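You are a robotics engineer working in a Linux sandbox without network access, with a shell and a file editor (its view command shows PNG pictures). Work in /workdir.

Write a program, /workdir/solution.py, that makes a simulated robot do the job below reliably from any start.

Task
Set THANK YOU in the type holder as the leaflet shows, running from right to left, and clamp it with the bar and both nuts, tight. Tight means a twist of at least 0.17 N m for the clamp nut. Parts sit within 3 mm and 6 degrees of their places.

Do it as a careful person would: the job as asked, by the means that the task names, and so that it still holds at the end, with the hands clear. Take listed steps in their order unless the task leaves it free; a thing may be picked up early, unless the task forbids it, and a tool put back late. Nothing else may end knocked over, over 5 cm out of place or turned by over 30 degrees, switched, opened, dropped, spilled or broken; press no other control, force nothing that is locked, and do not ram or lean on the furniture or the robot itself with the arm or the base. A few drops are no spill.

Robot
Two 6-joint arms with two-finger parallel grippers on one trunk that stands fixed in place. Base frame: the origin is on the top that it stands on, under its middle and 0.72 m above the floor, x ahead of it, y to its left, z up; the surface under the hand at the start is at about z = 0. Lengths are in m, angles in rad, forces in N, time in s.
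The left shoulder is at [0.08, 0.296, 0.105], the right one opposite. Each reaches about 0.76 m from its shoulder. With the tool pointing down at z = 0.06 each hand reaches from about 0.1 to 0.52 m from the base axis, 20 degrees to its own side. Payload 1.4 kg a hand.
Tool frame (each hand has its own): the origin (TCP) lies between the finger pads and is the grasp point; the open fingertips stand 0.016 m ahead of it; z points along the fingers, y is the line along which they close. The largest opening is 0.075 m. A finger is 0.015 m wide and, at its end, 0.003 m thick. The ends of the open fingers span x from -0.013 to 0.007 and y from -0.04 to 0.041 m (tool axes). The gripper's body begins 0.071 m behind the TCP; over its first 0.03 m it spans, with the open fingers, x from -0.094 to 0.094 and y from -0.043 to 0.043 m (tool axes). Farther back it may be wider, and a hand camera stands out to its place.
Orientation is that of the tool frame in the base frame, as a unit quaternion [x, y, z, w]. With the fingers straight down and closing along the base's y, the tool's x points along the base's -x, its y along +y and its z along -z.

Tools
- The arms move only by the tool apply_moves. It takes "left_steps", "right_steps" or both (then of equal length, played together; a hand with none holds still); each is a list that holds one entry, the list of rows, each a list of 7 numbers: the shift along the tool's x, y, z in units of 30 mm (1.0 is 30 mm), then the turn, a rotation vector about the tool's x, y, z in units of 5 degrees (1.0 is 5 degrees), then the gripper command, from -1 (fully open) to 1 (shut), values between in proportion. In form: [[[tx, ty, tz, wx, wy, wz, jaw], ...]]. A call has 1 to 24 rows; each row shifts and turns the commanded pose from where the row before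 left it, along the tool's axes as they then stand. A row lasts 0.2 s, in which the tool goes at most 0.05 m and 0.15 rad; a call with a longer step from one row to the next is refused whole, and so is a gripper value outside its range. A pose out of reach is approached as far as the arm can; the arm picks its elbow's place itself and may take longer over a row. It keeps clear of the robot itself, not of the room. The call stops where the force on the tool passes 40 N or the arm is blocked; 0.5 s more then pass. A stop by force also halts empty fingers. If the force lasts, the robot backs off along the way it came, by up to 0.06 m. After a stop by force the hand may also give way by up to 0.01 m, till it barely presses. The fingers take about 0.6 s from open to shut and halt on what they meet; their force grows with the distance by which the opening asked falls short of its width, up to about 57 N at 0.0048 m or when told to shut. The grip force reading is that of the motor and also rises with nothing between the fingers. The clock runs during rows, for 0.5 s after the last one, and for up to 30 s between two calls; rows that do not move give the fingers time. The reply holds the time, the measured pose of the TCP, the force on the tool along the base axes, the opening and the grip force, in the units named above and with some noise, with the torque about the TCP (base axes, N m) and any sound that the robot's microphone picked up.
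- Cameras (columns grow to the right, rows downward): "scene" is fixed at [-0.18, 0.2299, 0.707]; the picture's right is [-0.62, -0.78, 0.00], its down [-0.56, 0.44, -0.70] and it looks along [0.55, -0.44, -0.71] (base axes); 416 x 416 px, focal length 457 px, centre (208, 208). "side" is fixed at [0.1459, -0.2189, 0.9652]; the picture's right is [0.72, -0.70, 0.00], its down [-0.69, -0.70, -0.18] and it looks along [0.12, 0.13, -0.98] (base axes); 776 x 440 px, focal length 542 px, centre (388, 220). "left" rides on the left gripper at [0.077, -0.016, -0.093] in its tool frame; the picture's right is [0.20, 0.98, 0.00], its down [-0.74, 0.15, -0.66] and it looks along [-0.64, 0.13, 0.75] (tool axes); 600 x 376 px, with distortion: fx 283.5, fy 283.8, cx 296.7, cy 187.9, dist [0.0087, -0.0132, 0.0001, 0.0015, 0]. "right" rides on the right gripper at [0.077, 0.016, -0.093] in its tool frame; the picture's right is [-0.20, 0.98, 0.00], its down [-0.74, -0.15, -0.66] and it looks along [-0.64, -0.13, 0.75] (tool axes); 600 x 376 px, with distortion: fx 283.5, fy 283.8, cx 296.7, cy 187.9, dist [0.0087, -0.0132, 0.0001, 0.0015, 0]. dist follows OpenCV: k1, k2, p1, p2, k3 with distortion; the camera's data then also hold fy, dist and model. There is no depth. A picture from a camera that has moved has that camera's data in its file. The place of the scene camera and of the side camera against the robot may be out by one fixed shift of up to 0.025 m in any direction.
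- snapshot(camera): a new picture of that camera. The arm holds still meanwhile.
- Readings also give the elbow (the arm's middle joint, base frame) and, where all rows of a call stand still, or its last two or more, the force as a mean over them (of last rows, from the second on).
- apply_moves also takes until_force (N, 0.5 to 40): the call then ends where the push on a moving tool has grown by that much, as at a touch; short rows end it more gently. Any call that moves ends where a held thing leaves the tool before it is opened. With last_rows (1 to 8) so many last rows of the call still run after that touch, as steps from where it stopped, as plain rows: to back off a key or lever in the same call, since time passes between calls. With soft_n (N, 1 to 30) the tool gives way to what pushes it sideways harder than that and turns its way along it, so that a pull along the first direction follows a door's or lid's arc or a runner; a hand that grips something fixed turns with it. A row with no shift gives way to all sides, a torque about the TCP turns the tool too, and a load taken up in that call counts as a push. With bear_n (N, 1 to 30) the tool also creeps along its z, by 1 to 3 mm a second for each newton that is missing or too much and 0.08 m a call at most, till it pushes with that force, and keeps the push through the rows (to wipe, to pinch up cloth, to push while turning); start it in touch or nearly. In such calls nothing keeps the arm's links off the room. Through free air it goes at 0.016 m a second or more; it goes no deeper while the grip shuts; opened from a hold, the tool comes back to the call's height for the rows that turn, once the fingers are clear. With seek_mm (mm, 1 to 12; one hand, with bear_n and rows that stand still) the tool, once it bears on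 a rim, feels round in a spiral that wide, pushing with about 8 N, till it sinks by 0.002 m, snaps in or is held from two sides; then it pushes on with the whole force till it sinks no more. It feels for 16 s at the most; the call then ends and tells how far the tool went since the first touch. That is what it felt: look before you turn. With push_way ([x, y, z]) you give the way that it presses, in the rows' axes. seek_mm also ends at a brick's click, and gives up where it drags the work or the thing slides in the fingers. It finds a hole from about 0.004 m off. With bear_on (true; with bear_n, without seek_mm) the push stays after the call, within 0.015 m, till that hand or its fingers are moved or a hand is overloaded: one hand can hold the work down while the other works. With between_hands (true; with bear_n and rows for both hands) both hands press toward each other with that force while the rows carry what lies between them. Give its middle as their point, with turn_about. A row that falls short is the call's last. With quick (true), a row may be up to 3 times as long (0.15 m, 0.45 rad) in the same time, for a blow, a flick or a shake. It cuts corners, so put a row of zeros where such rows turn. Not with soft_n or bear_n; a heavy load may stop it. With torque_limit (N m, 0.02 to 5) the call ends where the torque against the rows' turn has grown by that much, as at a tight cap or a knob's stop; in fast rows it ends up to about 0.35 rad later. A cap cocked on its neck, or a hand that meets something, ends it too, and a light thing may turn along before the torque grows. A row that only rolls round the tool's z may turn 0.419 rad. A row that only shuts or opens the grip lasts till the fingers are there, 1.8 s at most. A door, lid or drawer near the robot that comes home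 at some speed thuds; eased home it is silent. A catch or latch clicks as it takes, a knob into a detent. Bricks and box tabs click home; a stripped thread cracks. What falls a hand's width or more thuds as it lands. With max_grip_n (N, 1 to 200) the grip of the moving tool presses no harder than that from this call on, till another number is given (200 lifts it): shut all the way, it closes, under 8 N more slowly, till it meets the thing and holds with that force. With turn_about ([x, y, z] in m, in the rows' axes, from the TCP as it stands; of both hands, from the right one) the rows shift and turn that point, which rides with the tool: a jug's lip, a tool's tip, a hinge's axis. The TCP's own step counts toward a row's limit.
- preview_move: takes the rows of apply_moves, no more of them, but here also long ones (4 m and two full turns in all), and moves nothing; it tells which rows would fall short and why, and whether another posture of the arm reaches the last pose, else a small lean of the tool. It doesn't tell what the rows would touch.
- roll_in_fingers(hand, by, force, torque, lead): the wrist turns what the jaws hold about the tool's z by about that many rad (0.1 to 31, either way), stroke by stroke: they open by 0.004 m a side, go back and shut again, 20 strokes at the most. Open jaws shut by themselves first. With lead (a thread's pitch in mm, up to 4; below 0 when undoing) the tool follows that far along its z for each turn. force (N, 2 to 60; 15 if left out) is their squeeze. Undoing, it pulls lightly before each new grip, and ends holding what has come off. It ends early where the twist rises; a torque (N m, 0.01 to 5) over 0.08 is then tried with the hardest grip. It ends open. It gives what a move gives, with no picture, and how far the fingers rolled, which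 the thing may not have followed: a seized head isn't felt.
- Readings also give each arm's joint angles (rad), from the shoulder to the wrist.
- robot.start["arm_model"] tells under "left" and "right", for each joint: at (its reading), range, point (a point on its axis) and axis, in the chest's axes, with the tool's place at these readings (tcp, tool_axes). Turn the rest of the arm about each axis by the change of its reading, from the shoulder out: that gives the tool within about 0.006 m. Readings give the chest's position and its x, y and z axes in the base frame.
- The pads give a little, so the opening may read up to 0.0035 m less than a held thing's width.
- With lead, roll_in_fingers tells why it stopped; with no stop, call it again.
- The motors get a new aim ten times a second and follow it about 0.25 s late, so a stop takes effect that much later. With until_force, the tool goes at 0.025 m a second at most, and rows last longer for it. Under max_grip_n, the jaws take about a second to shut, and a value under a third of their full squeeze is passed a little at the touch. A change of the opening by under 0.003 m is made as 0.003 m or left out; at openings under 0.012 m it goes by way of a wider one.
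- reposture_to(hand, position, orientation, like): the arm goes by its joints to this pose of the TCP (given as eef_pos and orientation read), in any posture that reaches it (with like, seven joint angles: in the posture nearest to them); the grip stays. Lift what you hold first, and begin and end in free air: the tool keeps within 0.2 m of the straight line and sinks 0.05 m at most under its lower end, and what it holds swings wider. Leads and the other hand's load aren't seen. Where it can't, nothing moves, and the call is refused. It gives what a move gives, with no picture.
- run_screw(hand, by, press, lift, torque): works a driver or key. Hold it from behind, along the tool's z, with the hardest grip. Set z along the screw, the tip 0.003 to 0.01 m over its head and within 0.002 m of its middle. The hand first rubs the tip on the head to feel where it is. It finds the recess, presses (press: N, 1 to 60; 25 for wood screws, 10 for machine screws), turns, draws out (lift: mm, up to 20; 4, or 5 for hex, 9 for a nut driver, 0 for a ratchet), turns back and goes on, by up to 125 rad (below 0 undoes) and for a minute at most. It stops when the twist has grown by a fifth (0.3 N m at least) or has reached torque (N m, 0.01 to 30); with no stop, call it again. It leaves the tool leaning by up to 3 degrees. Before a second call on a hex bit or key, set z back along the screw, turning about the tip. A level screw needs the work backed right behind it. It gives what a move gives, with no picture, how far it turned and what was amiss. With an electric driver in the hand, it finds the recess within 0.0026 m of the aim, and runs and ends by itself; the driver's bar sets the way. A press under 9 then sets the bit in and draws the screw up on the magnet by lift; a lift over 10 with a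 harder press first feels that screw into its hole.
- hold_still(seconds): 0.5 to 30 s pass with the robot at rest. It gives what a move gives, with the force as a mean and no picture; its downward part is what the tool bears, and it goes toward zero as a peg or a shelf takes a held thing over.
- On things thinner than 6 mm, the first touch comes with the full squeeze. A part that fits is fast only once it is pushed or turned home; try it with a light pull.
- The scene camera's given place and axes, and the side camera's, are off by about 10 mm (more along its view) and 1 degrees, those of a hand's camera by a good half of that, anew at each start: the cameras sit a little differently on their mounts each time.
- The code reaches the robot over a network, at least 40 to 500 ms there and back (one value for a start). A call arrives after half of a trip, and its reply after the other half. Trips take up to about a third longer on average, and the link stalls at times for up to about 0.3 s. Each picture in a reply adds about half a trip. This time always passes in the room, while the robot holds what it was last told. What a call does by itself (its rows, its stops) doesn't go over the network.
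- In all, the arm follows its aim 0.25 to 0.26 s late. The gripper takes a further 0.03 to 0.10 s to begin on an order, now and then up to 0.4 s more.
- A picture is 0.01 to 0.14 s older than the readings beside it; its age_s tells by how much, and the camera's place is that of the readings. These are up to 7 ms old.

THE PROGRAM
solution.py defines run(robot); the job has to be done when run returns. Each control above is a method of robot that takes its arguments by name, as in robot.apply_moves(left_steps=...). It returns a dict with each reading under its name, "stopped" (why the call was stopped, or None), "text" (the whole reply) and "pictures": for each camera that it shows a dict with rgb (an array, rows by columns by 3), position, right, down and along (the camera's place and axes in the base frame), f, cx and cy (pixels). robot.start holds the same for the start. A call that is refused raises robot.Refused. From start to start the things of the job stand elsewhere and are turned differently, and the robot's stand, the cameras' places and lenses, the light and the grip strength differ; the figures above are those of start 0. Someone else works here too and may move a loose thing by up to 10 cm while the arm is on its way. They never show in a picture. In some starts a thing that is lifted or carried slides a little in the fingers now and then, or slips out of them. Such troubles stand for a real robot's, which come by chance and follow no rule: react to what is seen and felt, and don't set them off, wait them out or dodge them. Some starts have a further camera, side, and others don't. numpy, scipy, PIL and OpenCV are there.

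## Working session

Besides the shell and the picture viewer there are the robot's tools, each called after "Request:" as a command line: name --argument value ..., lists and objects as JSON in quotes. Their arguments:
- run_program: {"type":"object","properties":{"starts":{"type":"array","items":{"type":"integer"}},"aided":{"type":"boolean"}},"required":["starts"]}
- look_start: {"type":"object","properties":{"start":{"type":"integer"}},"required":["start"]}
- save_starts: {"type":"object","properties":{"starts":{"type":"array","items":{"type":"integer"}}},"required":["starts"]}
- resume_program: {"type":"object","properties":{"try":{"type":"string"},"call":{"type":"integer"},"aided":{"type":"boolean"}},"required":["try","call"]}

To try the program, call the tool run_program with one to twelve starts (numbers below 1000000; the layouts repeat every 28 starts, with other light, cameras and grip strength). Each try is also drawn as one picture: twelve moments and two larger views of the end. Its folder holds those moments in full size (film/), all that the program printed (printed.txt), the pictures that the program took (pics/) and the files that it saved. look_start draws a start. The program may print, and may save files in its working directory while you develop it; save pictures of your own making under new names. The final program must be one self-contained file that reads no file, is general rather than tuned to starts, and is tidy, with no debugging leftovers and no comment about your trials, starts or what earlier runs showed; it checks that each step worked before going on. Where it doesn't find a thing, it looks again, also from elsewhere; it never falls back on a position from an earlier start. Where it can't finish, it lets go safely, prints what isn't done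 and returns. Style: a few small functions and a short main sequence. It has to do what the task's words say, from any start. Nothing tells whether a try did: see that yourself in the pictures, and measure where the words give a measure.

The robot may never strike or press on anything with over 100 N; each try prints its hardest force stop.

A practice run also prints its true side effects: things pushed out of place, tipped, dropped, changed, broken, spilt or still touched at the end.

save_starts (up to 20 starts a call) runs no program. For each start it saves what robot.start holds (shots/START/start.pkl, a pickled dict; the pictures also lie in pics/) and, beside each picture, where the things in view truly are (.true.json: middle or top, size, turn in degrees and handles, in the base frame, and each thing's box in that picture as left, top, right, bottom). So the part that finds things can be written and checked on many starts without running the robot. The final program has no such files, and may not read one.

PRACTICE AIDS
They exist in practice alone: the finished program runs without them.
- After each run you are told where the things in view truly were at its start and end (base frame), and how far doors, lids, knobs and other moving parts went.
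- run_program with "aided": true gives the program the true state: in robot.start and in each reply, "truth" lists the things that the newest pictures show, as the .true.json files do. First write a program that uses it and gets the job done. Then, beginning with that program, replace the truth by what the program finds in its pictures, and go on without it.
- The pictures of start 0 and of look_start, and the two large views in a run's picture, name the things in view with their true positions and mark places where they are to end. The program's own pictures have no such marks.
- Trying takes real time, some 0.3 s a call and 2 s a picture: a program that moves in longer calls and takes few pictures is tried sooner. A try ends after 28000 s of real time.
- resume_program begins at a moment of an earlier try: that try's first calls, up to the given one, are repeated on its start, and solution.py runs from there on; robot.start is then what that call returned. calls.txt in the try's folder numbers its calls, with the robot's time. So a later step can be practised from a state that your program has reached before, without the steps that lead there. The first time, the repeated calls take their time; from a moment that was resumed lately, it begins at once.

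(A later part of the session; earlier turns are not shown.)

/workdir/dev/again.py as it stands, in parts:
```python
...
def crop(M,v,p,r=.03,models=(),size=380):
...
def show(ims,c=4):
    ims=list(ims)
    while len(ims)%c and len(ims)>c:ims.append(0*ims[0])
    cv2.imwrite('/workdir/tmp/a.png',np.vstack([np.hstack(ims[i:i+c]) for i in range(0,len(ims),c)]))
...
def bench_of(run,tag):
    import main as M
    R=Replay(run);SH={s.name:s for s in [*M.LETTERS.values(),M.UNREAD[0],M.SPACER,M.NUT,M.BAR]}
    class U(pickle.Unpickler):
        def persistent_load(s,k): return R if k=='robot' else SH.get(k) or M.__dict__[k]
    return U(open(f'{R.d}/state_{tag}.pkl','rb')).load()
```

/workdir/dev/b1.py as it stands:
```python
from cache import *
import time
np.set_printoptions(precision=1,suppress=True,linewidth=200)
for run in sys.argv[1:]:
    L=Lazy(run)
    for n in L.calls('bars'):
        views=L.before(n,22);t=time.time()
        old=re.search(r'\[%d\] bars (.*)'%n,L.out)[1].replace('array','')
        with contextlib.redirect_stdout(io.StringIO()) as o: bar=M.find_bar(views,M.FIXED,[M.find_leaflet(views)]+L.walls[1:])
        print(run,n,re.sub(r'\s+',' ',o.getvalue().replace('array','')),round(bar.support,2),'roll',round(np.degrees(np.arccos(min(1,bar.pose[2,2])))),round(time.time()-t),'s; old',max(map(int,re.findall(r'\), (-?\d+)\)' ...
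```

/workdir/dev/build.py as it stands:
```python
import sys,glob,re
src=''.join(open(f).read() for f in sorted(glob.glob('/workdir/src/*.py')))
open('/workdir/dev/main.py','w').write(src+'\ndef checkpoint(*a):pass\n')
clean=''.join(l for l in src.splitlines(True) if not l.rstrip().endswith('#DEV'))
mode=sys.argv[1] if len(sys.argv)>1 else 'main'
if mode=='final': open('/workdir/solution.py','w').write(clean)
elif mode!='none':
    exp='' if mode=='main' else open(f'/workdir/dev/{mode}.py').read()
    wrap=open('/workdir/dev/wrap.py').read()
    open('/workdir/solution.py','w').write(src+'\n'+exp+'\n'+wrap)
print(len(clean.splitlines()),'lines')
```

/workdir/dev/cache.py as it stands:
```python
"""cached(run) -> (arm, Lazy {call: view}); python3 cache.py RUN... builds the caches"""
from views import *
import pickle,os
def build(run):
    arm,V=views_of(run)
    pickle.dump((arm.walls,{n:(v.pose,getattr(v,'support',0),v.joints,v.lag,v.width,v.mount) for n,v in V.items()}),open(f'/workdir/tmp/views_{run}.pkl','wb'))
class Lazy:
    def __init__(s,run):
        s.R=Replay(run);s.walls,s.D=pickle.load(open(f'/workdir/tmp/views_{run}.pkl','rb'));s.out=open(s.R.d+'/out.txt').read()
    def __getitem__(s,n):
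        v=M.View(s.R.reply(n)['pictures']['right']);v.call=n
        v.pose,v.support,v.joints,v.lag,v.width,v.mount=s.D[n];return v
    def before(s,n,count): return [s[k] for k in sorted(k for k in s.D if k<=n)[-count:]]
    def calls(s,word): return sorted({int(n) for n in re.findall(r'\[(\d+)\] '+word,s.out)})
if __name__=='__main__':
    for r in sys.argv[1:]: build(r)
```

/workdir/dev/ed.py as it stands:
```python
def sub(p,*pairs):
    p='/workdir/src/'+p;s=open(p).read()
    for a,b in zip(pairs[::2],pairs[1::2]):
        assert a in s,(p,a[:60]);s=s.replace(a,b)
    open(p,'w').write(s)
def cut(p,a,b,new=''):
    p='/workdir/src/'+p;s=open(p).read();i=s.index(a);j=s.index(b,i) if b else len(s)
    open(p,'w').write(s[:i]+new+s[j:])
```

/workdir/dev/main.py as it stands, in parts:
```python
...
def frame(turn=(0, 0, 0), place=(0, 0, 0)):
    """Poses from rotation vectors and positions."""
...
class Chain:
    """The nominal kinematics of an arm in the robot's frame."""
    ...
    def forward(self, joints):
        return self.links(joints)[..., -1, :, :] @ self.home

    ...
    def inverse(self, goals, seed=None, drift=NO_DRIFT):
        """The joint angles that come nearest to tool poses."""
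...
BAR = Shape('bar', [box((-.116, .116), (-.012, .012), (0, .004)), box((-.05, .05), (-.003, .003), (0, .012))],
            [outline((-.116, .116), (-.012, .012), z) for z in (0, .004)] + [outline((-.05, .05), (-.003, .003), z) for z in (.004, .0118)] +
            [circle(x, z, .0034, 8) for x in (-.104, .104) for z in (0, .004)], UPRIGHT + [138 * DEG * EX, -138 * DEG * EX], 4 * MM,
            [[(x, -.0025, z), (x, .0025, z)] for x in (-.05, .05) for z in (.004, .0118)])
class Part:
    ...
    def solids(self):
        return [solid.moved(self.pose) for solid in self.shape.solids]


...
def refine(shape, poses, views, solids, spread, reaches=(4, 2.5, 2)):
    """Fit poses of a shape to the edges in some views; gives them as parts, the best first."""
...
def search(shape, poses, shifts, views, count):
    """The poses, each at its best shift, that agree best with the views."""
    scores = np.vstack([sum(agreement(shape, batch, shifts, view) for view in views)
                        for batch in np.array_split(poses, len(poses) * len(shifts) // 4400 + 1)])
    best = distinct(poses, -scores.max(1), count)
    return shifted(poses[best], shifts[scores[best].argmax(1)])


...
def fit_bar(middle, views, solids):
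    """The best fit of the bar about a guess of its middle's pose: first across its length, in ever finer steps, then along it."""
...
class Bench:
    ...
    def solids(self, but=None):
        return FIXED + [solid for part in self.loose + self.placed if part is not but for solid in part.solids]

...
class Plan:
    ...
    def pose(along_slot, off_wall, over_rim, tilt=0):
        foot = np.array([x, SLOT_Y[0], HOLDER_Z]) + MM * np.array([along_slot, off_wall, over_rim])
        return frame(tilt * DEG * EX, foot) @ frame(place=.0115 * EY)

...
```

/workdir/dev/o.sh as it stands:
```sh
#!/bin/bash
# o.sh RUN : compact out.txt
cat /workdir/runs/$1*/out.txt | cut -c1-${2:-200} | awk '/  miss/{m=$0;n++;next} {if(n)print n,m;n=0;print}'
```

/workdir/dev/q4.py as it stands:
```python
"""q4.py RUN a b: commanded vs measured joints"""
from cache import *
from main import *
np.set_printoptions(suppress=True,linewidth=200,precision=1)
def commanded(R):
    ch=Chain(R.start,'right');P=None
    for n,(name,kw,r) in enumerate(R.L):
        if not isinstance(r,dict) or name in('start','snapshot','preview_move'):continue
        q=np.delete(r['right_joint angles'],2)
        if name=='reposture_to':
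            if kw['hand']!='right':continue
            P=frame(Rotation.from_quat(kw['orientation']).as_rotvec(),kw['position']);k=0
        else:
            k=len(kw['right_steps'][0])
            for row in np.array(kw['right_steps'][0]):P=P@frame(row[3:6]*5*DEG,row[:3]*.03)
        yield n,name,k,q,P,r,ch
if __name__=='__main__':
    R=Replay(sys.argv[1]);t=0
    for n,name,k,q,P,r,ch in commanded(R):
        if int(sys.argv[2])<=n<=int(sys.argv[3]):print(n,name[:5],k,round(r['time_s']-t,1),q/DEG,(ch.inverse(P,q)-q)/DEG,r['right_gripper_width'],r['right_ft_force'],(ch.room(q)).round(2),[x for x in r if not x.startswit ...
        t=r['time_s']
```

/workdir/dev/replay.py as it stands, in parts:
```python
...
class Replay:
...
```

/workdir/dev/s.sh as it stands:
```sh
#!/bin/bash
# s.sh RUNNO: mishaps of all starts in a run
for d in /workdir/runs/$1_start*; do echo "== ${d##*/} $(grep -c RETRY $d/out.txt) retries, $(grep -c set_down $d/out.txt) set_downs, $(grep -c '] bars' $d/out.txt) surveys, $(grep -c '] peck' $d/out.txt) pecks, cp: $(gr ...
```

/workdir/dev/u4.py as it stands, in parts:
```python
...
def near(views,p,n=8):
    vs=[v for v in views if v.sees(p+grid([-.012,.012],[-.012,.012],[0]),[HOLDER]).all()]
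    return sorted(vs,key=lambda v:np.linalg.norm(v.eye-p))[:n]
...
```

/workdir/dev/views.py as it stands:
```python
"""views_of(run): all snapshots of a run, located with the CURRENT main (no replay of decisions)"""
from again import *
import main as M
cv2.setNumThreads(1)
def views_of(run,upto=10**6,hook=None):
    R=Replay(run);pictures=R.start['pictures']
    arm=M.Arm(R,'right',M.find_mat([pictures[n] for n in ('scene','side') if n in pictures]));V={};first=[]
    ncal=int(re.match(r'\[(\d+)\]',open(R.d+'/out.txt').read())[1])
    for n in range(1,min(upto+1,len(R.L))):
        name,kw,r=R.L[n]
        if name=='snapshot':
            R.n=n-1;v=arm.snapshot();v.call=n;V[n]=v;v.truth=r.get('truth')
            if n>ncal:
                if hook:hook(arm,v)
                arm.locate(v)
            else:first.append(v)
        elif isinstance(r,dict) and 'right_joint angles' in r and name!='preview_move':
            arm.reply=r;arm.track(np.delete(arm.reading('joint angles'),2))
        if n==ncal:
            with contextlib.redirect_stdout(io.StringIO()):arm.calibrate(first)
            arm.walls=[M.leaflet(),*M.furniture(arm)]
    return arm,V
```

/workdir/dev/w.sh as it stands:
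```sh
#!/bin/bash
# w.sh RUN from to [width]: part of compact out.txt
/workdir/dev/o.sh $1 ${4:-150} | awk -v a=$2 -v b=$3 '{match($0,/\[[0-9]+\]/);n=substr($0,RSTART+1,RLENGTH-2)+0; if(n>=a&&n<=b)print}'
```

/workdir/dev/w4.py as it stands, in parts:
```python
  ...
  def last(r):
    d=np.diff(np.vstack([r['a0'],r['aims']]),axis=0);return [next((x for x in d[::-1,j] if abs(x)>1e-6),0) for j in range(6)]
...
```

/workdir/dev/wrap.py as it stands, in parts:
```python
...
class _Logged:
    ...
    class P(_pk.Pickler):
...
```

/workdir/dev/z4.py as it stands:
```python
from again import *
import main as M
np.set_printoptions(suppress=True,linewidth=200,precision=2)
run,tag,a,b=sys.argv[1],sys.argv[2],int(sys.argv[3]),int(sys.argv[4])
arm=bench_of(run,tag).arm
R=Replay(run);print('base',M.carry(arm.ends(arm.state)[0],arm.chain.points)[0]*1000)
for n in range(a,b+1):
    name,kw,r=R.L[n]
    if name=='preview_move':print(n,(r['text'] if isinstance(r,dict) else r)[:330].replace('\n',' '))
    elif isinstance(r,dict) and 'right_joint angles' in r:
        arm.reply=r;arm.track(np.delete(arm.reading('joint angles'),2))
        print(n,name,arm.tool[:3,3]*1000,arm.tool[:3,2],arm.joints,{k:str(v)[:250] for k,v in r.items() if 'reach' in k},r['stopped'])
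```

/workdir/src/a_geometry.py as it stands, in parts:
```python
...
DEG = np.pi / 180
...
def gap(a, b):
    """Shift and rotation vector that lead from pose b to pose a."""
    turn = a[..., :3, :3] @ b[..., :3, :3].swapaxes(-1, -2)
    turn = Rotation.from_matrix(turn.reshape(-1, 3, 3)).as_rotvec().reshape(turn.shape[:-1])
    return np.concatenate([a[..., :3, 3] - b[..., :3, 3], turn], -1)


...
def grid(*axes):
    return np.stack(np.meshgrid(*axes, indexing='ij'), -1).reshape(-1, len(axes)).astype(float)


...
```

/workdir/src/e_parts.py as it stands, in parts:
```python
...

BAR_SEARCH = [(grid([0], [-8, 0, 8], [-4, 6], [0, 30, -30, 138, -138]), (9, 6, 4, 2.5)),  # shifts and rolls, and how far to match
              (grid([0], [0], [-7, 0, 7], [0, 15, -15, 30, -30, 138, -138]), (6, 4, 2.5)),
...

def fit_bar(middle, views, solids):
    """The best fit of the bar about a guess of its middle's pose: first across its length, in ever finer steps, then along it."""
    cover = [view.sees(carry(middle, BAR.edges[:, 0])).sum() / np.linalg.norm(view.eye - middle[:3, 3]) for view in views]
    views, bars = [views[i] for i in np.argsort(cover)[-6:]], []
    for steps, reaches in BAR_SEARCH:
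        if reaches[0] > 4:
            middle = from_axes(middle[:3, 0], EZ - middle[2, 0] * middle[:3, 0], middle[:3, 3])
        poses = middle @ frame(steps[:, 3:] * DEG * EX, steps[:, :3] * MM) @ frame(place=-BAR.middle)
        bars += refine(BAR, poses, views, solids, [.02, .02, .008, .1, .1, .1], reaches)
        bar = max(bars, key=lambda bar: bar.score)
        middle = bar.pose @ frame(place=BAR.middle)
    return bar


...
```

```bash
cd /workdir; dev/s.sh 038; grep -c escape runs/038*/out.txt
```

```text
== 038_start113 1 retries, 4 set_downs, 1 surveys, 8 pecks, cp: 66 153 193 235 277 318 360 437 518 560 602 691 762 979 
[1156] THANK YOU is set and clamped.
== 038_start116 2 retries, 4 set_downs, 4 surveys, 0 pecks, cp: 71 244 291 333 376 422 464 542 588 628 672 714 
[85] seat_type: there is no way to a pose
[167] seat_type: the spacer is askew in the hand
[778] lay_bar: the bar is not where it was
[889] lay_bar: the bar is askew in the hand
[913] lay_bar: the bar is not where it was
[1007] lay_bar: the bar is not in the hand
[1035] lay_bar: the bar is askew in the hand
[1057] lay_bar: the bar is not where it was
[1157] lay_bar: the bar is not in the hand
[1188] lay_bar: the bar is not in the hand
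[1194] Stopped, as the bar is not in the hand. Not done: the bar, the right nut, the left nut.
== 038_start122 0 retries, 2 set_downs, 1 surveys, 4 pecks, cp: 67 120 162 206 249 294 335 423 465 508 550 592 656 833 
[1038] THANK YOU is set and clamped.
== 038_start127 1 retries, 5 set_downs, 1 surveys, 5 pecks, cp: 66 120 266 305 345 390 474 552 593 632 680 764 838 1009 
[150] seat_type: stopped in row 11 (right hand): the held thing left the tool; the commanded pose is now the measured one
[1171] THANK YOU is set and clamped.
== 038_start128 1 retries, 1 set_downs, 1 surveys, 4 pecks, cp: 68 118 164 206 253 314 358 437 483 529 579 624 691 882 
[1054] THANK YOU is set and clamped.
== 038_start133 0 retries, 5 set_downs, 1 surveys, 3 pecks, cp: 68 113 165 204 245 286 326 440 484 525 569 653 714 927 
[1130] THANK YOU is set and clamped.
== 038_start139 0 retries, 4 set_downs, 1 surveys, 3 pecks, cp: 69 131 178 220 263 306 346 391 437 481 529 726 782 1011 
[83] seat_type: a move falls short
[559] seat_type: a move falls short
[592] seat_type: a move falls short
[1213] THANK YOU is set and clamped.
runs/038_start113/out.txt:0
runs/038_start116/out.txt:0
runs/038_start122/out.txt:0
runs/038_start127/out.txt:0
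runs/038_start128/out.txt:0
runs/038_start133/out.txt:0
runs/038_start139/out.txt:0
```

```bash
cd /workdir; cp -r src tmp/src_bak7; dev/w.sh 038_start116 714 1200 150 | grep -v examine | head -90
```

```text
[714] sight spacer [ 0.16  0.02 -0.1   0.2   0.04  1.18] 4 0.45 0.69
[714] CHECKPOINT 11 call 714 t 1461.7
[729] inspect bar [ -0.22  -2.56  -3.37 179.65  -7.73  -0.3 ] 275 0.64
[729] plan bar 2 11.8 way 0 2 3.3 tool z [ 0.2   0.71 -0.67] [ 2.08 21.32  2.  ]
[733] sight bar [-6.2   0.19  0.1   0.31 -0.13  0.13] 35 0.56 0.6
2 [735]   miss [ 1.18 -0.2   0.47  0.26  0.31  0.44]
[736] sight bar [-7.92  0.5  -0.1   0.    0.01 -0.08] 35 0.58 0.62
5 [741]   miss [ 0.3  -0.24  0.83  0.3   0.43  0.09]
[744] grasp 0 4.0 3.5
[745] hold bar [ 1.13 -0.12  0.   -0.05 -0.03  0.48] 2 6 0.36 0.0035 
[748] set_down 0 [ -0.   115.15  27.71] [0.   0.81 0.59] [ 0.17  0.58 -0.8 ]
[749] hold bar [-0.33  0.06 -0.    0.05  0.15  0.04] 2 3 0.37 0.0035 
7 [756]   miss [-0.75 -2.81 -2.81 -0.98  0.6   0.13]
[774] inspect bar [ 12.6   12.98  21.6  139.32  -1.32   0.61] 73 0.46
[774] plan bar 2 11.8 way 0 2 3.3 tool z [ 0.02  0.76 -0.65] [-20. -21.   2.]
[778] sight bar [ 6.97  4.24  0.02 -0.06  0.03 -4.75] -18 0.2 0.6
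[778] lay_bar: the bar is not where it was
[793] inspect bar [-6.62 12.07 -7.75 -2.83 -0.85 -1.09] 13 0.37
[860] bars [(array([ 14.22, 120.59,  24.18]), 296), (array([ 4.64, 38.97, 16.66]), 271), (array([-108.63,  140.81,   29.63]), -1)]
[875] inspect bar [-0.4   0.1   0.04  0.19 -0.03  0.01] 159 0.56
[875] plan bar 0 0.3 way 0 2 0.3 tool z [-0.  0. -1.] [ 0.  0. 23.]
[879] sight bar [ 1.08 -0.06  0.02  0.16  0.15  0.08] 28 0.5 0.65
3 [882]   miss [-0.36 -0.22 -0.8   0.01  0.05  0.3 ]
[883] sight bar [-0.2   0.01 -0.04 -0.11 -0.01  0.01] 25 0.48 0.65
2 [885]   miss [-0.1   0.12 -0.44  0.12  0.06  0.37]
[888] grasp 0 6.0 0.0
[889] hold bar [-0.19  0.32 -0.   -0.02 -0.18  0.51] 22 25 0.5 0.0 
[889] lay_bar: the bar is askew in the hand
[907] inspect bar [-0.47  1.15  9.49 -0.01 -0.29  0.1 ] 198 0.56
[907] plan bar 0 0.3 way 0 2 0.3 tool z [-0.  0. -1.] [20.  -0.  21.6]
[911] sight bar [ 0.71  0.03 -0.01 -0.1  -0.03 -0.04] 27 0.49 0.6
1 [912]   miss [-1.37  0.04 -0.04  0.12 -0.07  0.3 ]
[913] sight bar [-0.64 -0.23 -0.24  0.11  0.05 -0.08] 11 0.41 0.59
[913] lay_bar: the bar is not where it was
[979] bars [(array([ 1.52, 42.48, 17.29]), 188), (array([ 14.01, 120.64,  16.06]), 303), (array([130.93,  45.31,   7.94]), -46)]
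[994] inspect bar [ -0.06   0.05  -3.97 179.37 -14.43  -0.08] 236 0.62
[994] plan bar 0 0.3 way 0 2 0.3 tool z [-0.  0. -1.] [-20.    0.   21.6]
[999] sight bar [ 0.42 -0.02 -0.13 -0.22  0.1  -0.07] 32 0.5 0.58
2 [1001]   miss [-0.01 -1.31 -2.29 -0.25  0.1   0.1 ]
[1002] sight bar [ 1.13 -0.36 -0.13  0.01  0.3  -0.02] 26 0.48 0.6
1 [1003]   miss [-0.6   0.33  0.6   0.2   0.22  0.12]
[1006] grasp 0 6.0 0.0
[1007] hold bar [-3.46 -0.27  0.18 -0.37  0.44  0.08] -17 -17 0.23 0.0 MOVED
[1007] lay_bar: the bar is not in the hand
[1025] inspect bar [-0.97  2.15  8.85  0.84 -0.64 -0.01] 178 0.55
[1025] plan bar 0 0.4 way 0 2 0.4 tool z [ 0.  0. -1.] [-20.    0.   21.6]
[1028] sight bar [ 0.1  -0.11 -0.04  0.16 -0.01  0.06] 35 0.54 0.64
1 [1029]   miss [-0.3   0.66 -0.34  0.16  0.07  0.07]
[1030] sight bar [-0.62  0.1  -0.09  0.18 -0.11 -0.05] 28 0.5 0.63
1 [1031]   miss [-0.09  0.18 -0.11  0.02 -0.17  0.15]
[1034] grasp 0 6.0 0.0
[1035] hold bar [-0.74 -1.28 -5.79  1.97 -4.15 -0.09] -12 16 0.57 0.0 MOVED
[1035] lay_bar: the bar is askew in the hand
[1053] inspect bar [ 1.3   0.54  1.8  -1.82 -3.86 -0.04] 182 0.57
[1053] plan bar 0 0.4 way 0 2 0.4 tool z [-0. -0. -1.] [20.   0.  21.6]
[1057] sight bar [ 0.15  0.07  0.02  0.04 -0.11  0.02] 16 0.43 0.66
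[1057] lay_bar: the bar is not where it was
[1132] bars [(array([ 13.98, 120.64,  24.1 ]), 275), (array([-0.88, 38.47, 16.64]), 242), (array([ 61.73, 150.13,  31.28]), 229)]
[1145] inspect bar [-0.07  0.06  0.04 -0.17  0.06  0.1 ] 223 0.61
[1145] plan bar 0 0.4 way 0 2 0.4 tool z [-0. -0. -1.] [ 0.  0. 23.]
[1149] sight bar [ 0.43  0.01 -0.02 -0.28  0.14 -0.03] 36 0.54 0.59
1 [1150]   miss [-0.5  -0.93 -0.8   0.11 -0.18  0.14]
[1151] sight bar [-0.68 -0.02 -0.13 -0.11 -0.24  0.02] 23 0.47 0.61
2 [1153]   miss [ 0.72  0.6   0.54  0.28 -0.1   0.07]
[1156] grasp 0 6.0 0.0
[1157] hold bar [ -4.7    0.77   7.43  -1.31 -21.77   0.7 ] -19 -18 0.23 0.0 MOVED
[1157] lay_bar: the bar is not in the hand
[1175] inspect bar [0.   0.4  9.84 0.48 0.08 0.03] 222 0.61
[1175] plan bar 0 2.6 way 0 2 1.3 tool z [ 0.34 -0.03 -0.94] [24.1  -0.   22.38]
[1179] sight bar [-0.52  0.01 -0.24 -0.21 -0.41  0.04] 36 0.53 0.51
1 [1180]   miss [-0.1   1.05  2.05  0.21  0.29 -0.19]
[1181] sight bar [-0.58 -0.07 -0.15 -0.21 -0.12  0.02] 27 0.49 0.52
3 [1184]   miss [ 0.22 -0.83 -0.43  0.24 -0.02 -0.17]
[1187] grasp 0 6.0 0.0
[1188] hold bar [ -5.85   0.46 -12.06   0.09 -26.84   0.04] -37 -16 0.21 0.0 MOVED
[1188] lay_bar: the bar is not in the hand
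[1194] Stopped, as the bar is not in the hand. Not done: the bar, the right nut, the left nut.
```

View /workdir/runs/038_start127/film.png

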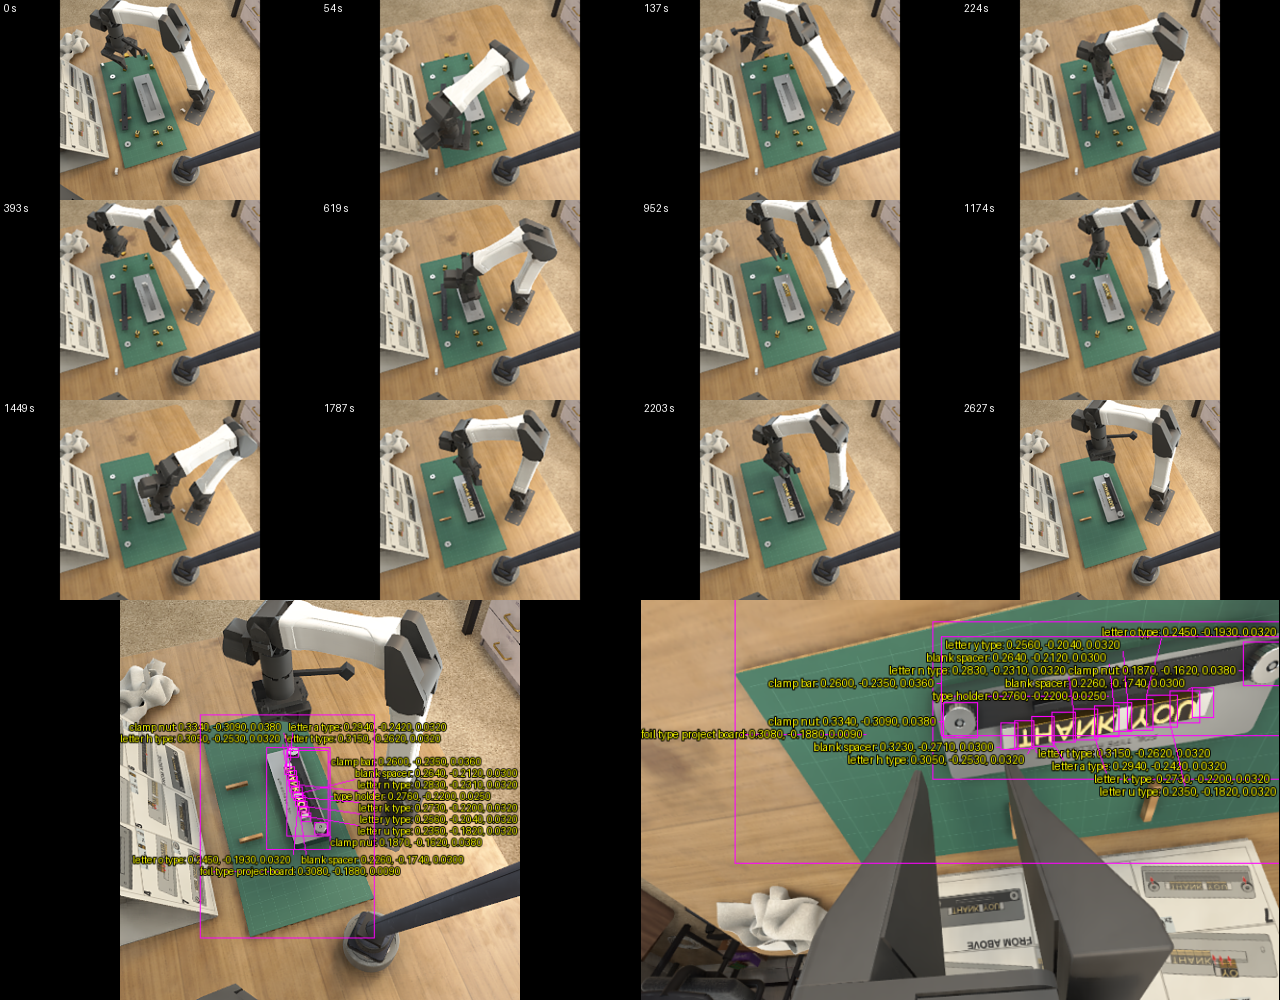

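```bash
cd /workdir/dev; export OMP_NUM_THREADS=1; (timeout 550 python3 cache.py 038_start116 038_start113 038_start122 038_start133 & timeout 550 python3 cache.py 038_start139 038_start127 038_start128; wait); grep -h "\] bars" ../runs/038_start116/out.txt | head -1 | cut -c1-200; cat > b8.py <<'E'
from cache import *
from main import *
np.set_printoptions(precision=1,suppress=True,linewidth=200)
L=Lazy('038_start116');b=bench_of('038_start116',11);bar=[p for p in b.loose if p.shape is BAR][0];solids=b.solids(bar)
views=L.before(729,4)
A=refine(BAR,bar.pose[None],views,solids,[.02,.02,.008,.1,.1,.1])[0]
B=fit_bar(bar.pose@frame(place=BAR.middle),views,solids)
for p in (bar,A,B):print(p.middle*1000,np.degrees(np.arctan2(p.pose[1,2],p.pose[2,2])),round(p.score),round(p.support,2))
ims=[crop(M,v,bar.middle,.11,m) for m in ([],[A],[B]) for v in views]
show(ims)
E
python3 b8.py
```

```text
[71] bars [(array([ 12.15, 198.81,   6.93]), 411), (array([ 8.58, 42.17, 17.27]), 161), (array([-107.15,  204.4 ,    7.24]), 52)]
[ 12.1 198.8   6.9] -137.48036728574485 411 0.8
[ 11.6 199.    6.6] -137.56458826497771 337 0.77
[ 12.3 204.4  12.4] 42.71448441478054 275 0.64
```

View /workdir/tmp/a.png

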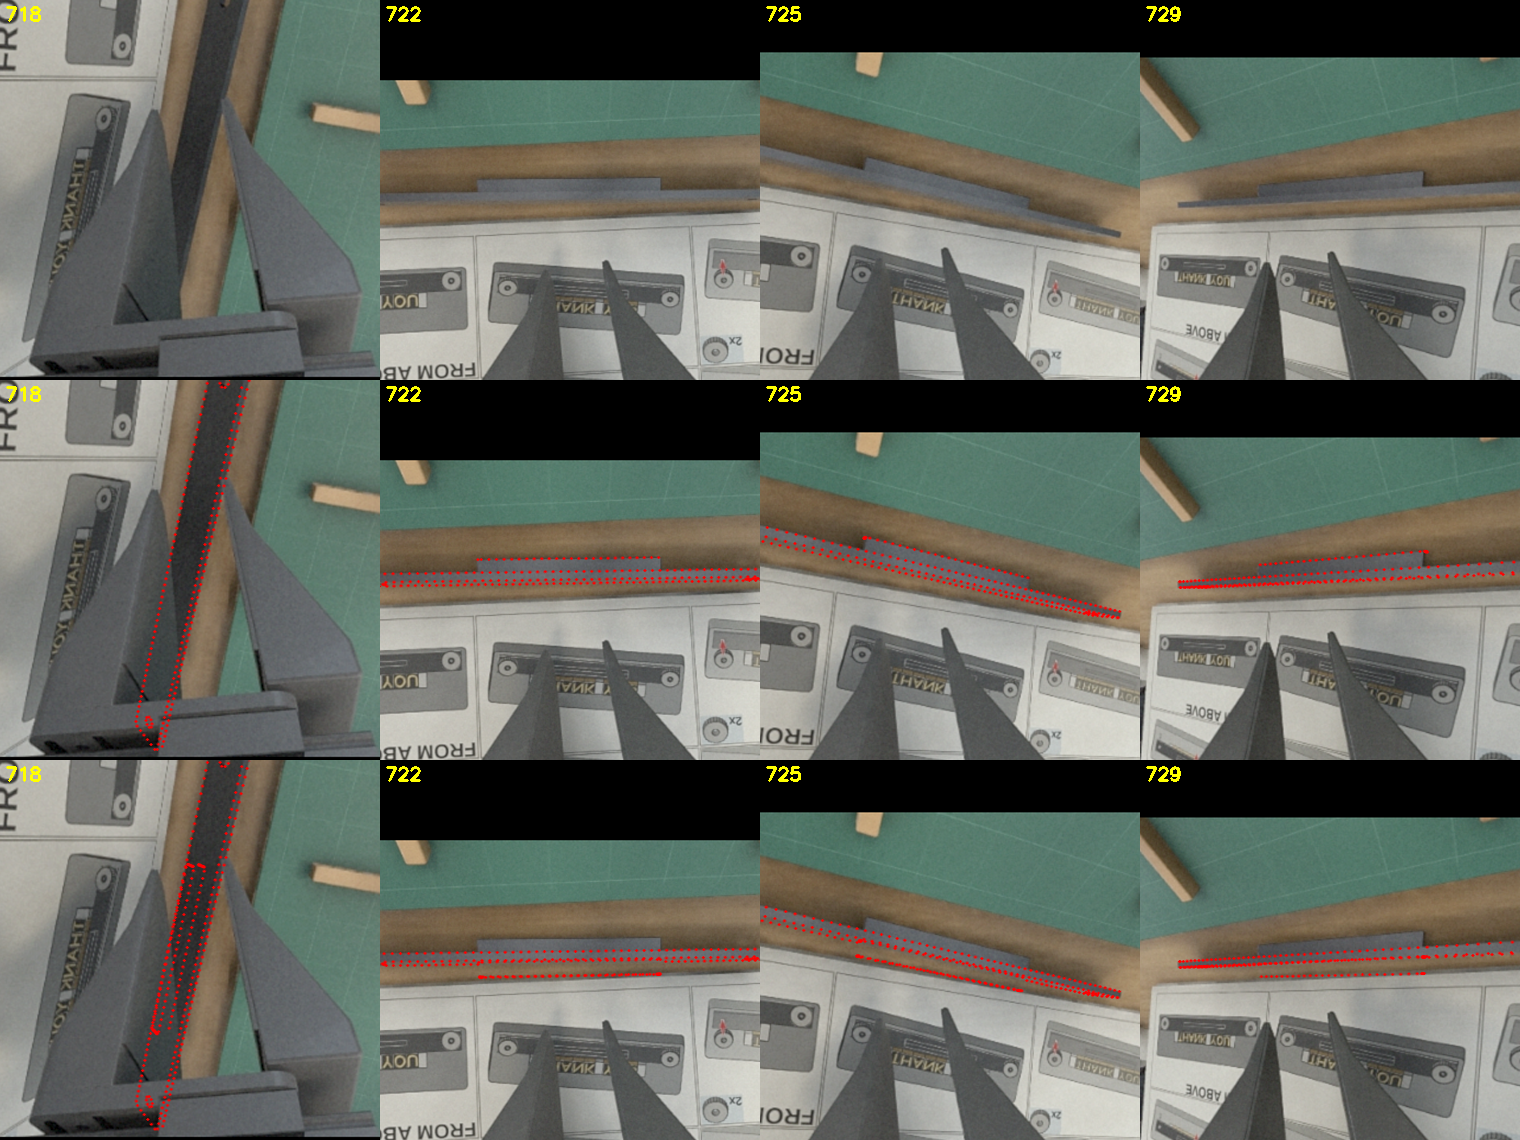

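```bash
cd /workdir/dev; python3 - <<'E'
from ed import *
cut('e_parts.py','BAR_SEARCH =','def fit_bar','''BAR_SEARCH = [(grid([0], [0], [0], [0]), (4, 2.5, 2)),  # shifts in millimetres, rolls in degrees, and the reaches in pixels
              (grid([0], [-8, 0, 8], [-4, 6], [0, 30, -30, 138, -138]), (9, 6, 4, 2.5)),
              (grid([0], [0], [-7, 0, 7], [0, 15, -15, 30, -30, 138, -138]), (6, 4, 2.5)),
              (grid([0], [-3, 0, 3], [-4, 0, 4], [-10, 0, 10]), (4, 2.5, 2)),
              (grid([0], [0], [-10, -8, -6], [172, 180, 188]), (4, 2.5, 2)),
              (grid(range(-12, 13, 4), [0], [0], [0]), (4, 2.5, 2))]


''')
E
python3 build.py none; export OMP_NUM_THREADS=1; python3 b8.py; timeout 300 python3 b1.py 038_start116 036_start105 036_start99;  ../dev/w.sh 038_start116 72 244 150 | grep -v -E 'step|miss' | head -40;  ../dev/w.sh 038_start139 70 100 150 | grep -v -E 'step|miss';  ../dev/w.sh 038_start139 530 726 150 | grep -v -E 'step|miss'
```

```text
1891 lines
[ 12.1 198.8   6.9] -137.48036728574485 411 0.8
[ 11.6 199.    6.6] -137.56458826497771 337 0.77
[ 11.6 199.    6.6] -137.56617491695158 337 0.77
038_start116 71 bars [(([ 12.1, 198.8, 6.9]), 410), (([ 8.6, 42.2, 17.3]), 160), (([-110.9, 210.6, 12. ]), 51)]  0.8 roll 138 11 s; old 411
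038_start116 860 bars [(([ 14. , 120.5, 16.3]), 449), (([ 2. , 36. , 23.7]), 163), (([-103. , 138.1, 22.3]), -29)]  0.83 roll 180 11 s; old 296
038_start116 979 bars [(([ 0.9, 45.1, 20.3]), 202), (([ 14. , 120.5, 16.1]), 300), (([122. , 42.9, 11.6]), -48)]  0.73 roll 180 12 s; old 303
038_start116 1132 bars [(([ 14.1, 120.6, 16.1]), 349), (([ 4.5, 44.4, 18.3]), 217), (([-114.8, 125.1, 24. ]), -72)]  0.78 roll 179 12 s; old 275
036_start105 64 bars [(([ -0. , 119.7, 24.4]), 526), (([ 3. , 42.2, 17.4]), 146), (([-132.9, 109.6, 13.2]), -104)]  0.75 roll 0 12 s; old 526
036_start105 614 bars [(([ 3.5, 42.6, 17.4]), 133), (([ 0.1, 119.7, 24.4]), 414), (([-120.2, 43. , 17.4]), -2)]  0.76 roll 0 11 s; old 413
036_start105 680 bars [(([ 0. , 119.8, 24.4]), 407), (([ 5.5, 30.7, 18.7]), 212), (([-355.6, -70.8, -0.3]), -61)]  0.74 roll 0 11 s; old 247
036_start105 747 bars [(([ 0. , 119.8, 24.3]), 437), (([ 0.1, 42.6, 17.3]), 190), (([-435.3, -119.2, 8.4]), -17)]  0.71 roll 1 11 s; old 190
036_start99 68 bars [(([ -7. , 109.9, 24.2]), 598), (([-110.7, 23.6, 3.3]), -61), (([ 2.3, 44.9, 19.9]), 181)]  0.76 roll 0 10 s; old 413
[83] examine True spacer spacer [-152.08 -199.76    9.65] 1 70 0.64 3
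[83] plan spacer 0 1.5 way 0 1 0.9 tool z [ 0.09 -0.03 -1.  ] [ 2.35  2.5  28.43]
[85] seat_type: there is no way to a pose
[98] examine True spacer spacer [289.36 108.07   4.79] 89 74 0.71 3
[98] plan spacer 144 22.0 way 0 4 4.1 tool z [ 0.1   0.29 -0.95] [-14.91  -1.21  10.  ]
[102] sight spacer [-1.03 -0.18  0.12  0.19 -0.03  1.08] 21 0.67 0.71
[108] sight spacer [ 0.91  0.04  0.09 -0.32 -0.01 -1.16] 22 0.69 0.65
[123] grasp 0 20.0 18.5
[124] hold spacer [ 0.7   0.06  2.99 -0.43  1.12  1.05] -2 20 0.75 0.0185 MOVED
[128] set_down 0 [175.    28.66  13.  ] [-0.5  -0.87  0.  ] [ 0.3  -0.18 -0.94]
[129] hold spacer [ 0.07  0.09 -0.   -0.07 -0.46  0.05] 9 12 0.52 0.0185 
[151] examine True spacer spacer [168.72  20.69  12.94] 90 72 0.7 3
[151] plan spacer 48 12.7 way 0 2 5.8 tool z [ 0.37  0.64 -0.67] [-12.43   2.5   27.42]
[155] sight spacer [ 1.37 -0.16  0.17 -0.28 -0.75 -1.61] 29 0.79 0.37
[158] sight spacer [-2.03  0.67  0.73 -0.38  0.17  2.26] 16 0.87 0.34
[166] grasp 0 18.0 21.7
[167] hold spacer [-0.88  0.28 -0.   -0.11 -0.06  0.17] 4 5 0.43 0.0217 
[167] seat_type: the spacer is askew in the hand
[171] set_down 0 [-2. 90.  9.] [ 0.2  -0.    0.98] [ 0.51  0.   -0.86]
[172] hold spacer [ 0.6   0.25  0.07 -0.33  0.64  0.42] 6 7 0.46 0.0217 
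[191] examine True spacer spacer [-2.32 93.64 17.99] 0 94 0.78 3
[191] plan spacer 0 0.5 way 0 1 0.0 tool z [-0.    0.01 -1.  ] [-1.1  2.5 28.5]
[195] sight spacer [-0.06 -0.15 -0.02  0.07  0.35 -0.53] 37 0.83 0.7
[198] sight spacer [-0.07 -0.03 -0.04  0.1   0.27 -0.29] 36 0.79 0.67
[204] grasp 0 18.0 17.1
[205] hold spacer [-1.26  0.04 -0.02  0.05  0.06  0.08] 24 25 0.82 0.0171 
[209] hold spacer [-0.1  -0.01 -0.02  0.04  0.63  0.11] 18 20 0.7 0.0171 
[211] hold spacer [ 0.03  0.03 -0.    0.05  0.37  0.07] 20 22 0.75 0.0171 
[215] RETRY
[217] hold spacer [0.05 0.04 0.   0.04 0.17 0.07] 19 20 0.72 0.0171 
[221] hold spacer [ 0.07 -0.08 -0.    0.12  0.24  0.  ] 22 23 0.8 0.0171 
[225] RETRY
[227] hold spacer [-0.03  0.09  0.01 -0.02  0.09  0.08] 20 22 0.74 0.0171 
[233] hold spacer [ 0.03 -0.05  0.01  0.02  0.07  0.09] 21 22 0.78 0.0171 
[244] sight spacer [ 0.8  -0.36  0.    0.14  0.09 -0.39] 17 0.73 0.75
[244] CHECKPOINT 1 call 244 t 546.2
[80] examine True O O [-169.93  -42.6    18.88] 0 91 0.75 2
[80] examine True spacer spacer [-179.19  -95.12    4.93] 90 83 0.78 3
[80] plan spacer 144 17.8 way 0 2 1.5 tool z [ 0.  0. -1.] [-16.4   2.5  20.5]
[83] cut None [ 1.23 -0.37  2.33  1.24  1.56  0.33]
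[83] seat_type: a move falls short
[97] examine True spacer spacer [263.12 116.07  18.11] 0 88 0.77 3
[97] plan spacer 0 1.3 way 0 2 0.4 tool z [ 0.19 -0.08 -0.98] [ 3.59  2.5  28.74]
[541] examine True spacer spacer [-179.35  -94.93    4.74] 90 69 0.69 3
[541] plan spacer 144 26.8 way 0 16 10.3 tool z [ 0. -0. -1.] [-16.4   2.5  20.5]
[559] cut None [ 1.23 -0.37  2.33  1.23  1.55  0.33]
[559] seat_type: a move falls short
[571] examine True spacer spacer [-179.41  -94.86    4.94] 90 70 0.72 3
[571] plan spacer 144 36.4 way 0 16 19.8 tool z [ 0.  0. -1.] [-16.4   2.5  20.5]
[592] cut None [ 1.23 -0.38  2.33  1.23  1.55  0.33]
[592] seat_type: a move falls short
[604] examine True spacer spacer [-179.37  -94.83    4.85] 90 65 0.69 3
[604] plan spacer 144 45.3 way 7 16 28.7 tool z [ 0.25  0.08 -0.97] [-16.    -0.54  21.04]
[622] sight spacer [-0.04 -0.24  0.01  0.25 -0.21 -0.59] 35 0.79 0.53
[624] sight spacer [ 0.03  0.36 -0.04  0.02 -0.2  -0.01] 39 0.82 0.53
[625] cut None [ 1.56 -0.18  2.44  1.05  1.8   0.33]
[635] grasp 0 18.0 17.1
[636] hold spacer [-1.52 -0.23 -6.69 -0.62 -9.14  0.93] 0 9 0.73 0.0171 MOVED
[639] set_down 0 [-111.34   95.     13.  ] [-0.87 -0.5   0.  ] [-0.13 -0.09 -0.99]
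[640] hold spacer [ 0.   -0.06  0.01 -0.02  0.09  0.02] 9 9 0.67 0.0171 
[659] examine True spacer spacer [-117.86   91.51   12.89] 90 75 0.72 3
[659] plan spacer 48 12.8 way 0 2 3.9 tool z [ 0.43  0.26 -0.86] [-13.69   2.5   26.  ]
[663] sight spacer [-0.24  0.13  0.02  0.24  0.28  0.35] 23 0.75 0.75
[665] sight spacer [ 0.02 -0.03  0.05  0.14  0.24  0.05] 25 0.79 0.78
[672] grasp 0 18.0 16.7
[673] hold spacer [ 1.    0.36  0.03  0.1  -0.16  0.36] 18 18 0.73 0.0167 
[677] set_down 0 [-2. 90.  9.] [ 0.2  -0.    0.98] [ 0.75  0.   -0.67]
[678] hold spacer [ 0.19  0.18 -0.01  0.08  0.06  0.15] 16 24 0.68 0.0167 
[696] examine True spacer spacer [-1.58 86.97 17.76] 0 81 0.72 3
[696] plan spacer 0 0.7 way 0 1 0.2 tool z [ 0.    0.01 -1.  ] [-3.3  2.5 28.5]
[700] sight spacer [-0.09 -0.01 -0.08  0.19  0.46 -0.41] 30 0.74 0.59
[702] sight spacer [ 0.01  0.01 -0.    0.09  0.38 -0.6 ] 34 0.77 0.57
[706] grasp 0 18.0 16.7
[707] hold spacer [-0.72  0.2  -0.01 -0.08 -0.38  0.21] 19 21 0.65 0.0167 
[711] hold spacer [-0.1  -0.21  0.    0.26 -0.16  0.01] 25 27 0.76 0.0167 
[714] hold spacer [ 0.05  0.2  -0.   -0.09 -0.28 -0.  ] 32 32 0.87 0.0167 
[726] sight spacer [ 0.25 -0.42 -0.05  0.17  0.03 -0.42] 10 0.66 0.68
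[726] CHECKPOINT 11 call 726 t 1479.9
```

```bash
cd /workdir/dev; export OMP_NUM_THREADS=1; ../dev/w.sh 038_start116 464 542 150 | grep -v -E 'step|miss' | head -12; python3 z4.py 038_start116 0 84 85 | cut -c1-250; cat > b9.py <<'E'
from q4 import *
import glob
def samples(run):
    R=Replay(run);out=[];last={n:(q,P) for n,name,k,q,P,r,ch in commanded(R)};ch=Chain(R.start,'right');cur=None;sure=False
    for n,(name,kw,r) in enumerate(R.L):
        if isinstance(r,dict) and name in('preview_move','apply_moves') and cur and sure:
            text=r['text'] if name=='preview_move' else ' '.join(v for k,v in r.items() if 'out of reach' in k)
            rows=np.array(kw['right_steps'][0]);q,P=cur;Ps=[]
            for row in rows:P=P@frame(row[3:6]*5*DEG,row[:3]*.03);Ps.append(P)
            Ps=np.array(Ps);near=np.linalg.norm(Ps[:,:2,3]-ch.points[0,:2],axis=1)<.19
            bad=[int(x)-1 for x in re.search(r'row ([\d, ]+) \(',text)[1].split(',')] if 'body' in text else []
            if near.any() and ('short' not in text or bad):
                Q=ch.inverse(Ps);good=np.abs(gap(ch.forward(Q),Ps)).max(1)<1e-4
                for i in np.flatnonzero(near&good):
                    if bad and i>bad[0]:break
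                    out.append(np.r_[Q[i],width,i not in bad,name=='apply_moves'])
        if n in last:
            cur=last[n];width=r['right_gripper_width']
            sure=name=='reposture_to' or sure and not r['stopped'] and not any('out of reach' in k for k in r) and 'max_grip_n' not in kw
    return out
if __name__=='__main__':
    D=[]
    for d in sorted(glob.glob('../runs/03[468]_*')):
        s=samples(d.split('/')[-1]);D+=s;print(d[-8:],len(s),sum(1-x[7] for x in s),end='; ',flush=True)
    np.save('../tmp/body.npy',np.array(D))
E
timeout 550 python3 b9.py
```

```text
[464] sight K [-0.1   0.1  -0.09  0.09 -0.03  1.01] 37 0.75 0.72
[464] CHECKPOINT 6 call 464 t 969.3
[476] examine True spacer spacer [-151.9  -199.79    9.93] 1 82 0.69 3
[476] plan spacer 12 4.7 way 0 1 0.0 tool z [-0.01  0.01 -1.  ] [ 0.  -2.5 26.5]
[480] sight spacer [ 0.25 -0.7  -0.04 -0.06 -0.39 -1.37] 25 0.72 0.68
[482] sight spacer [ 0.17  0.16 -0.02  0.01  0.01  1.15] 30 0.77 0.69
[486] grasp 0 10.0 9.1
[487] hold spacer [-0.02  0.03 -0.01  0.07 -0.07  0.06] 19 21 0.76 0.0091 
[490] set_down 0 [ 0. 90.  8.] [0. 0. 1.] [-0. -0. -1.]
[491] hold spacer [ 0.09  0.03 -0.01  0.13 -0.14  0.04] 21 22 0.81 0.0091 
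[510] examine True spacer spacer [-0.29 89.71 17.97] 0 94 0.83 3
[510] plan spacer 0 0.7 way 0 1 0.2 tool z [ 0.  0. -1.] [-3.3  2.5 28.5]
base [ -36.32 -299.46   59.98]
84 right hand would fall short: row 17, 18, 19, 20, 21, 22, 23 (row 17: the arm would meet the robot's body; short by 0.026 m and 0.017 rad; no clear posture reaches the last pose from here; it does with the tool turned by [-0.244, 0.105, 0.0] rad ab
85 right hand would fall short: row 17, 18, 19, 20, 21, 22, 23, 24 (row 17: the arm would meet the robot's body; short by 0.018 m and 0.0 rad; no clear posture reaches the last pose from here; it does with the tool turned by [-0.244, 0.105, 0.0] rad 
_start65 148 0.0; _start68 54 0.0; _start70 104 0.0; _start72 1401 138.0; _start74 283 0.0; _start81 253 7.0; _start83 3335 167.0; _start87 85 0.0; start105 245 0.0; start111 2626 50.0; start115 80 0.0; _start84 34 0.0; _start95 85 0.0; _start97 958 0.0; _start99 9091 715.0; start113 58 0.0; start116 456 2.0; start122 25 0.0; start127 1420 6.0; start128 313 0.0; start133 55 0.0; start139 3070 50.0; 
```

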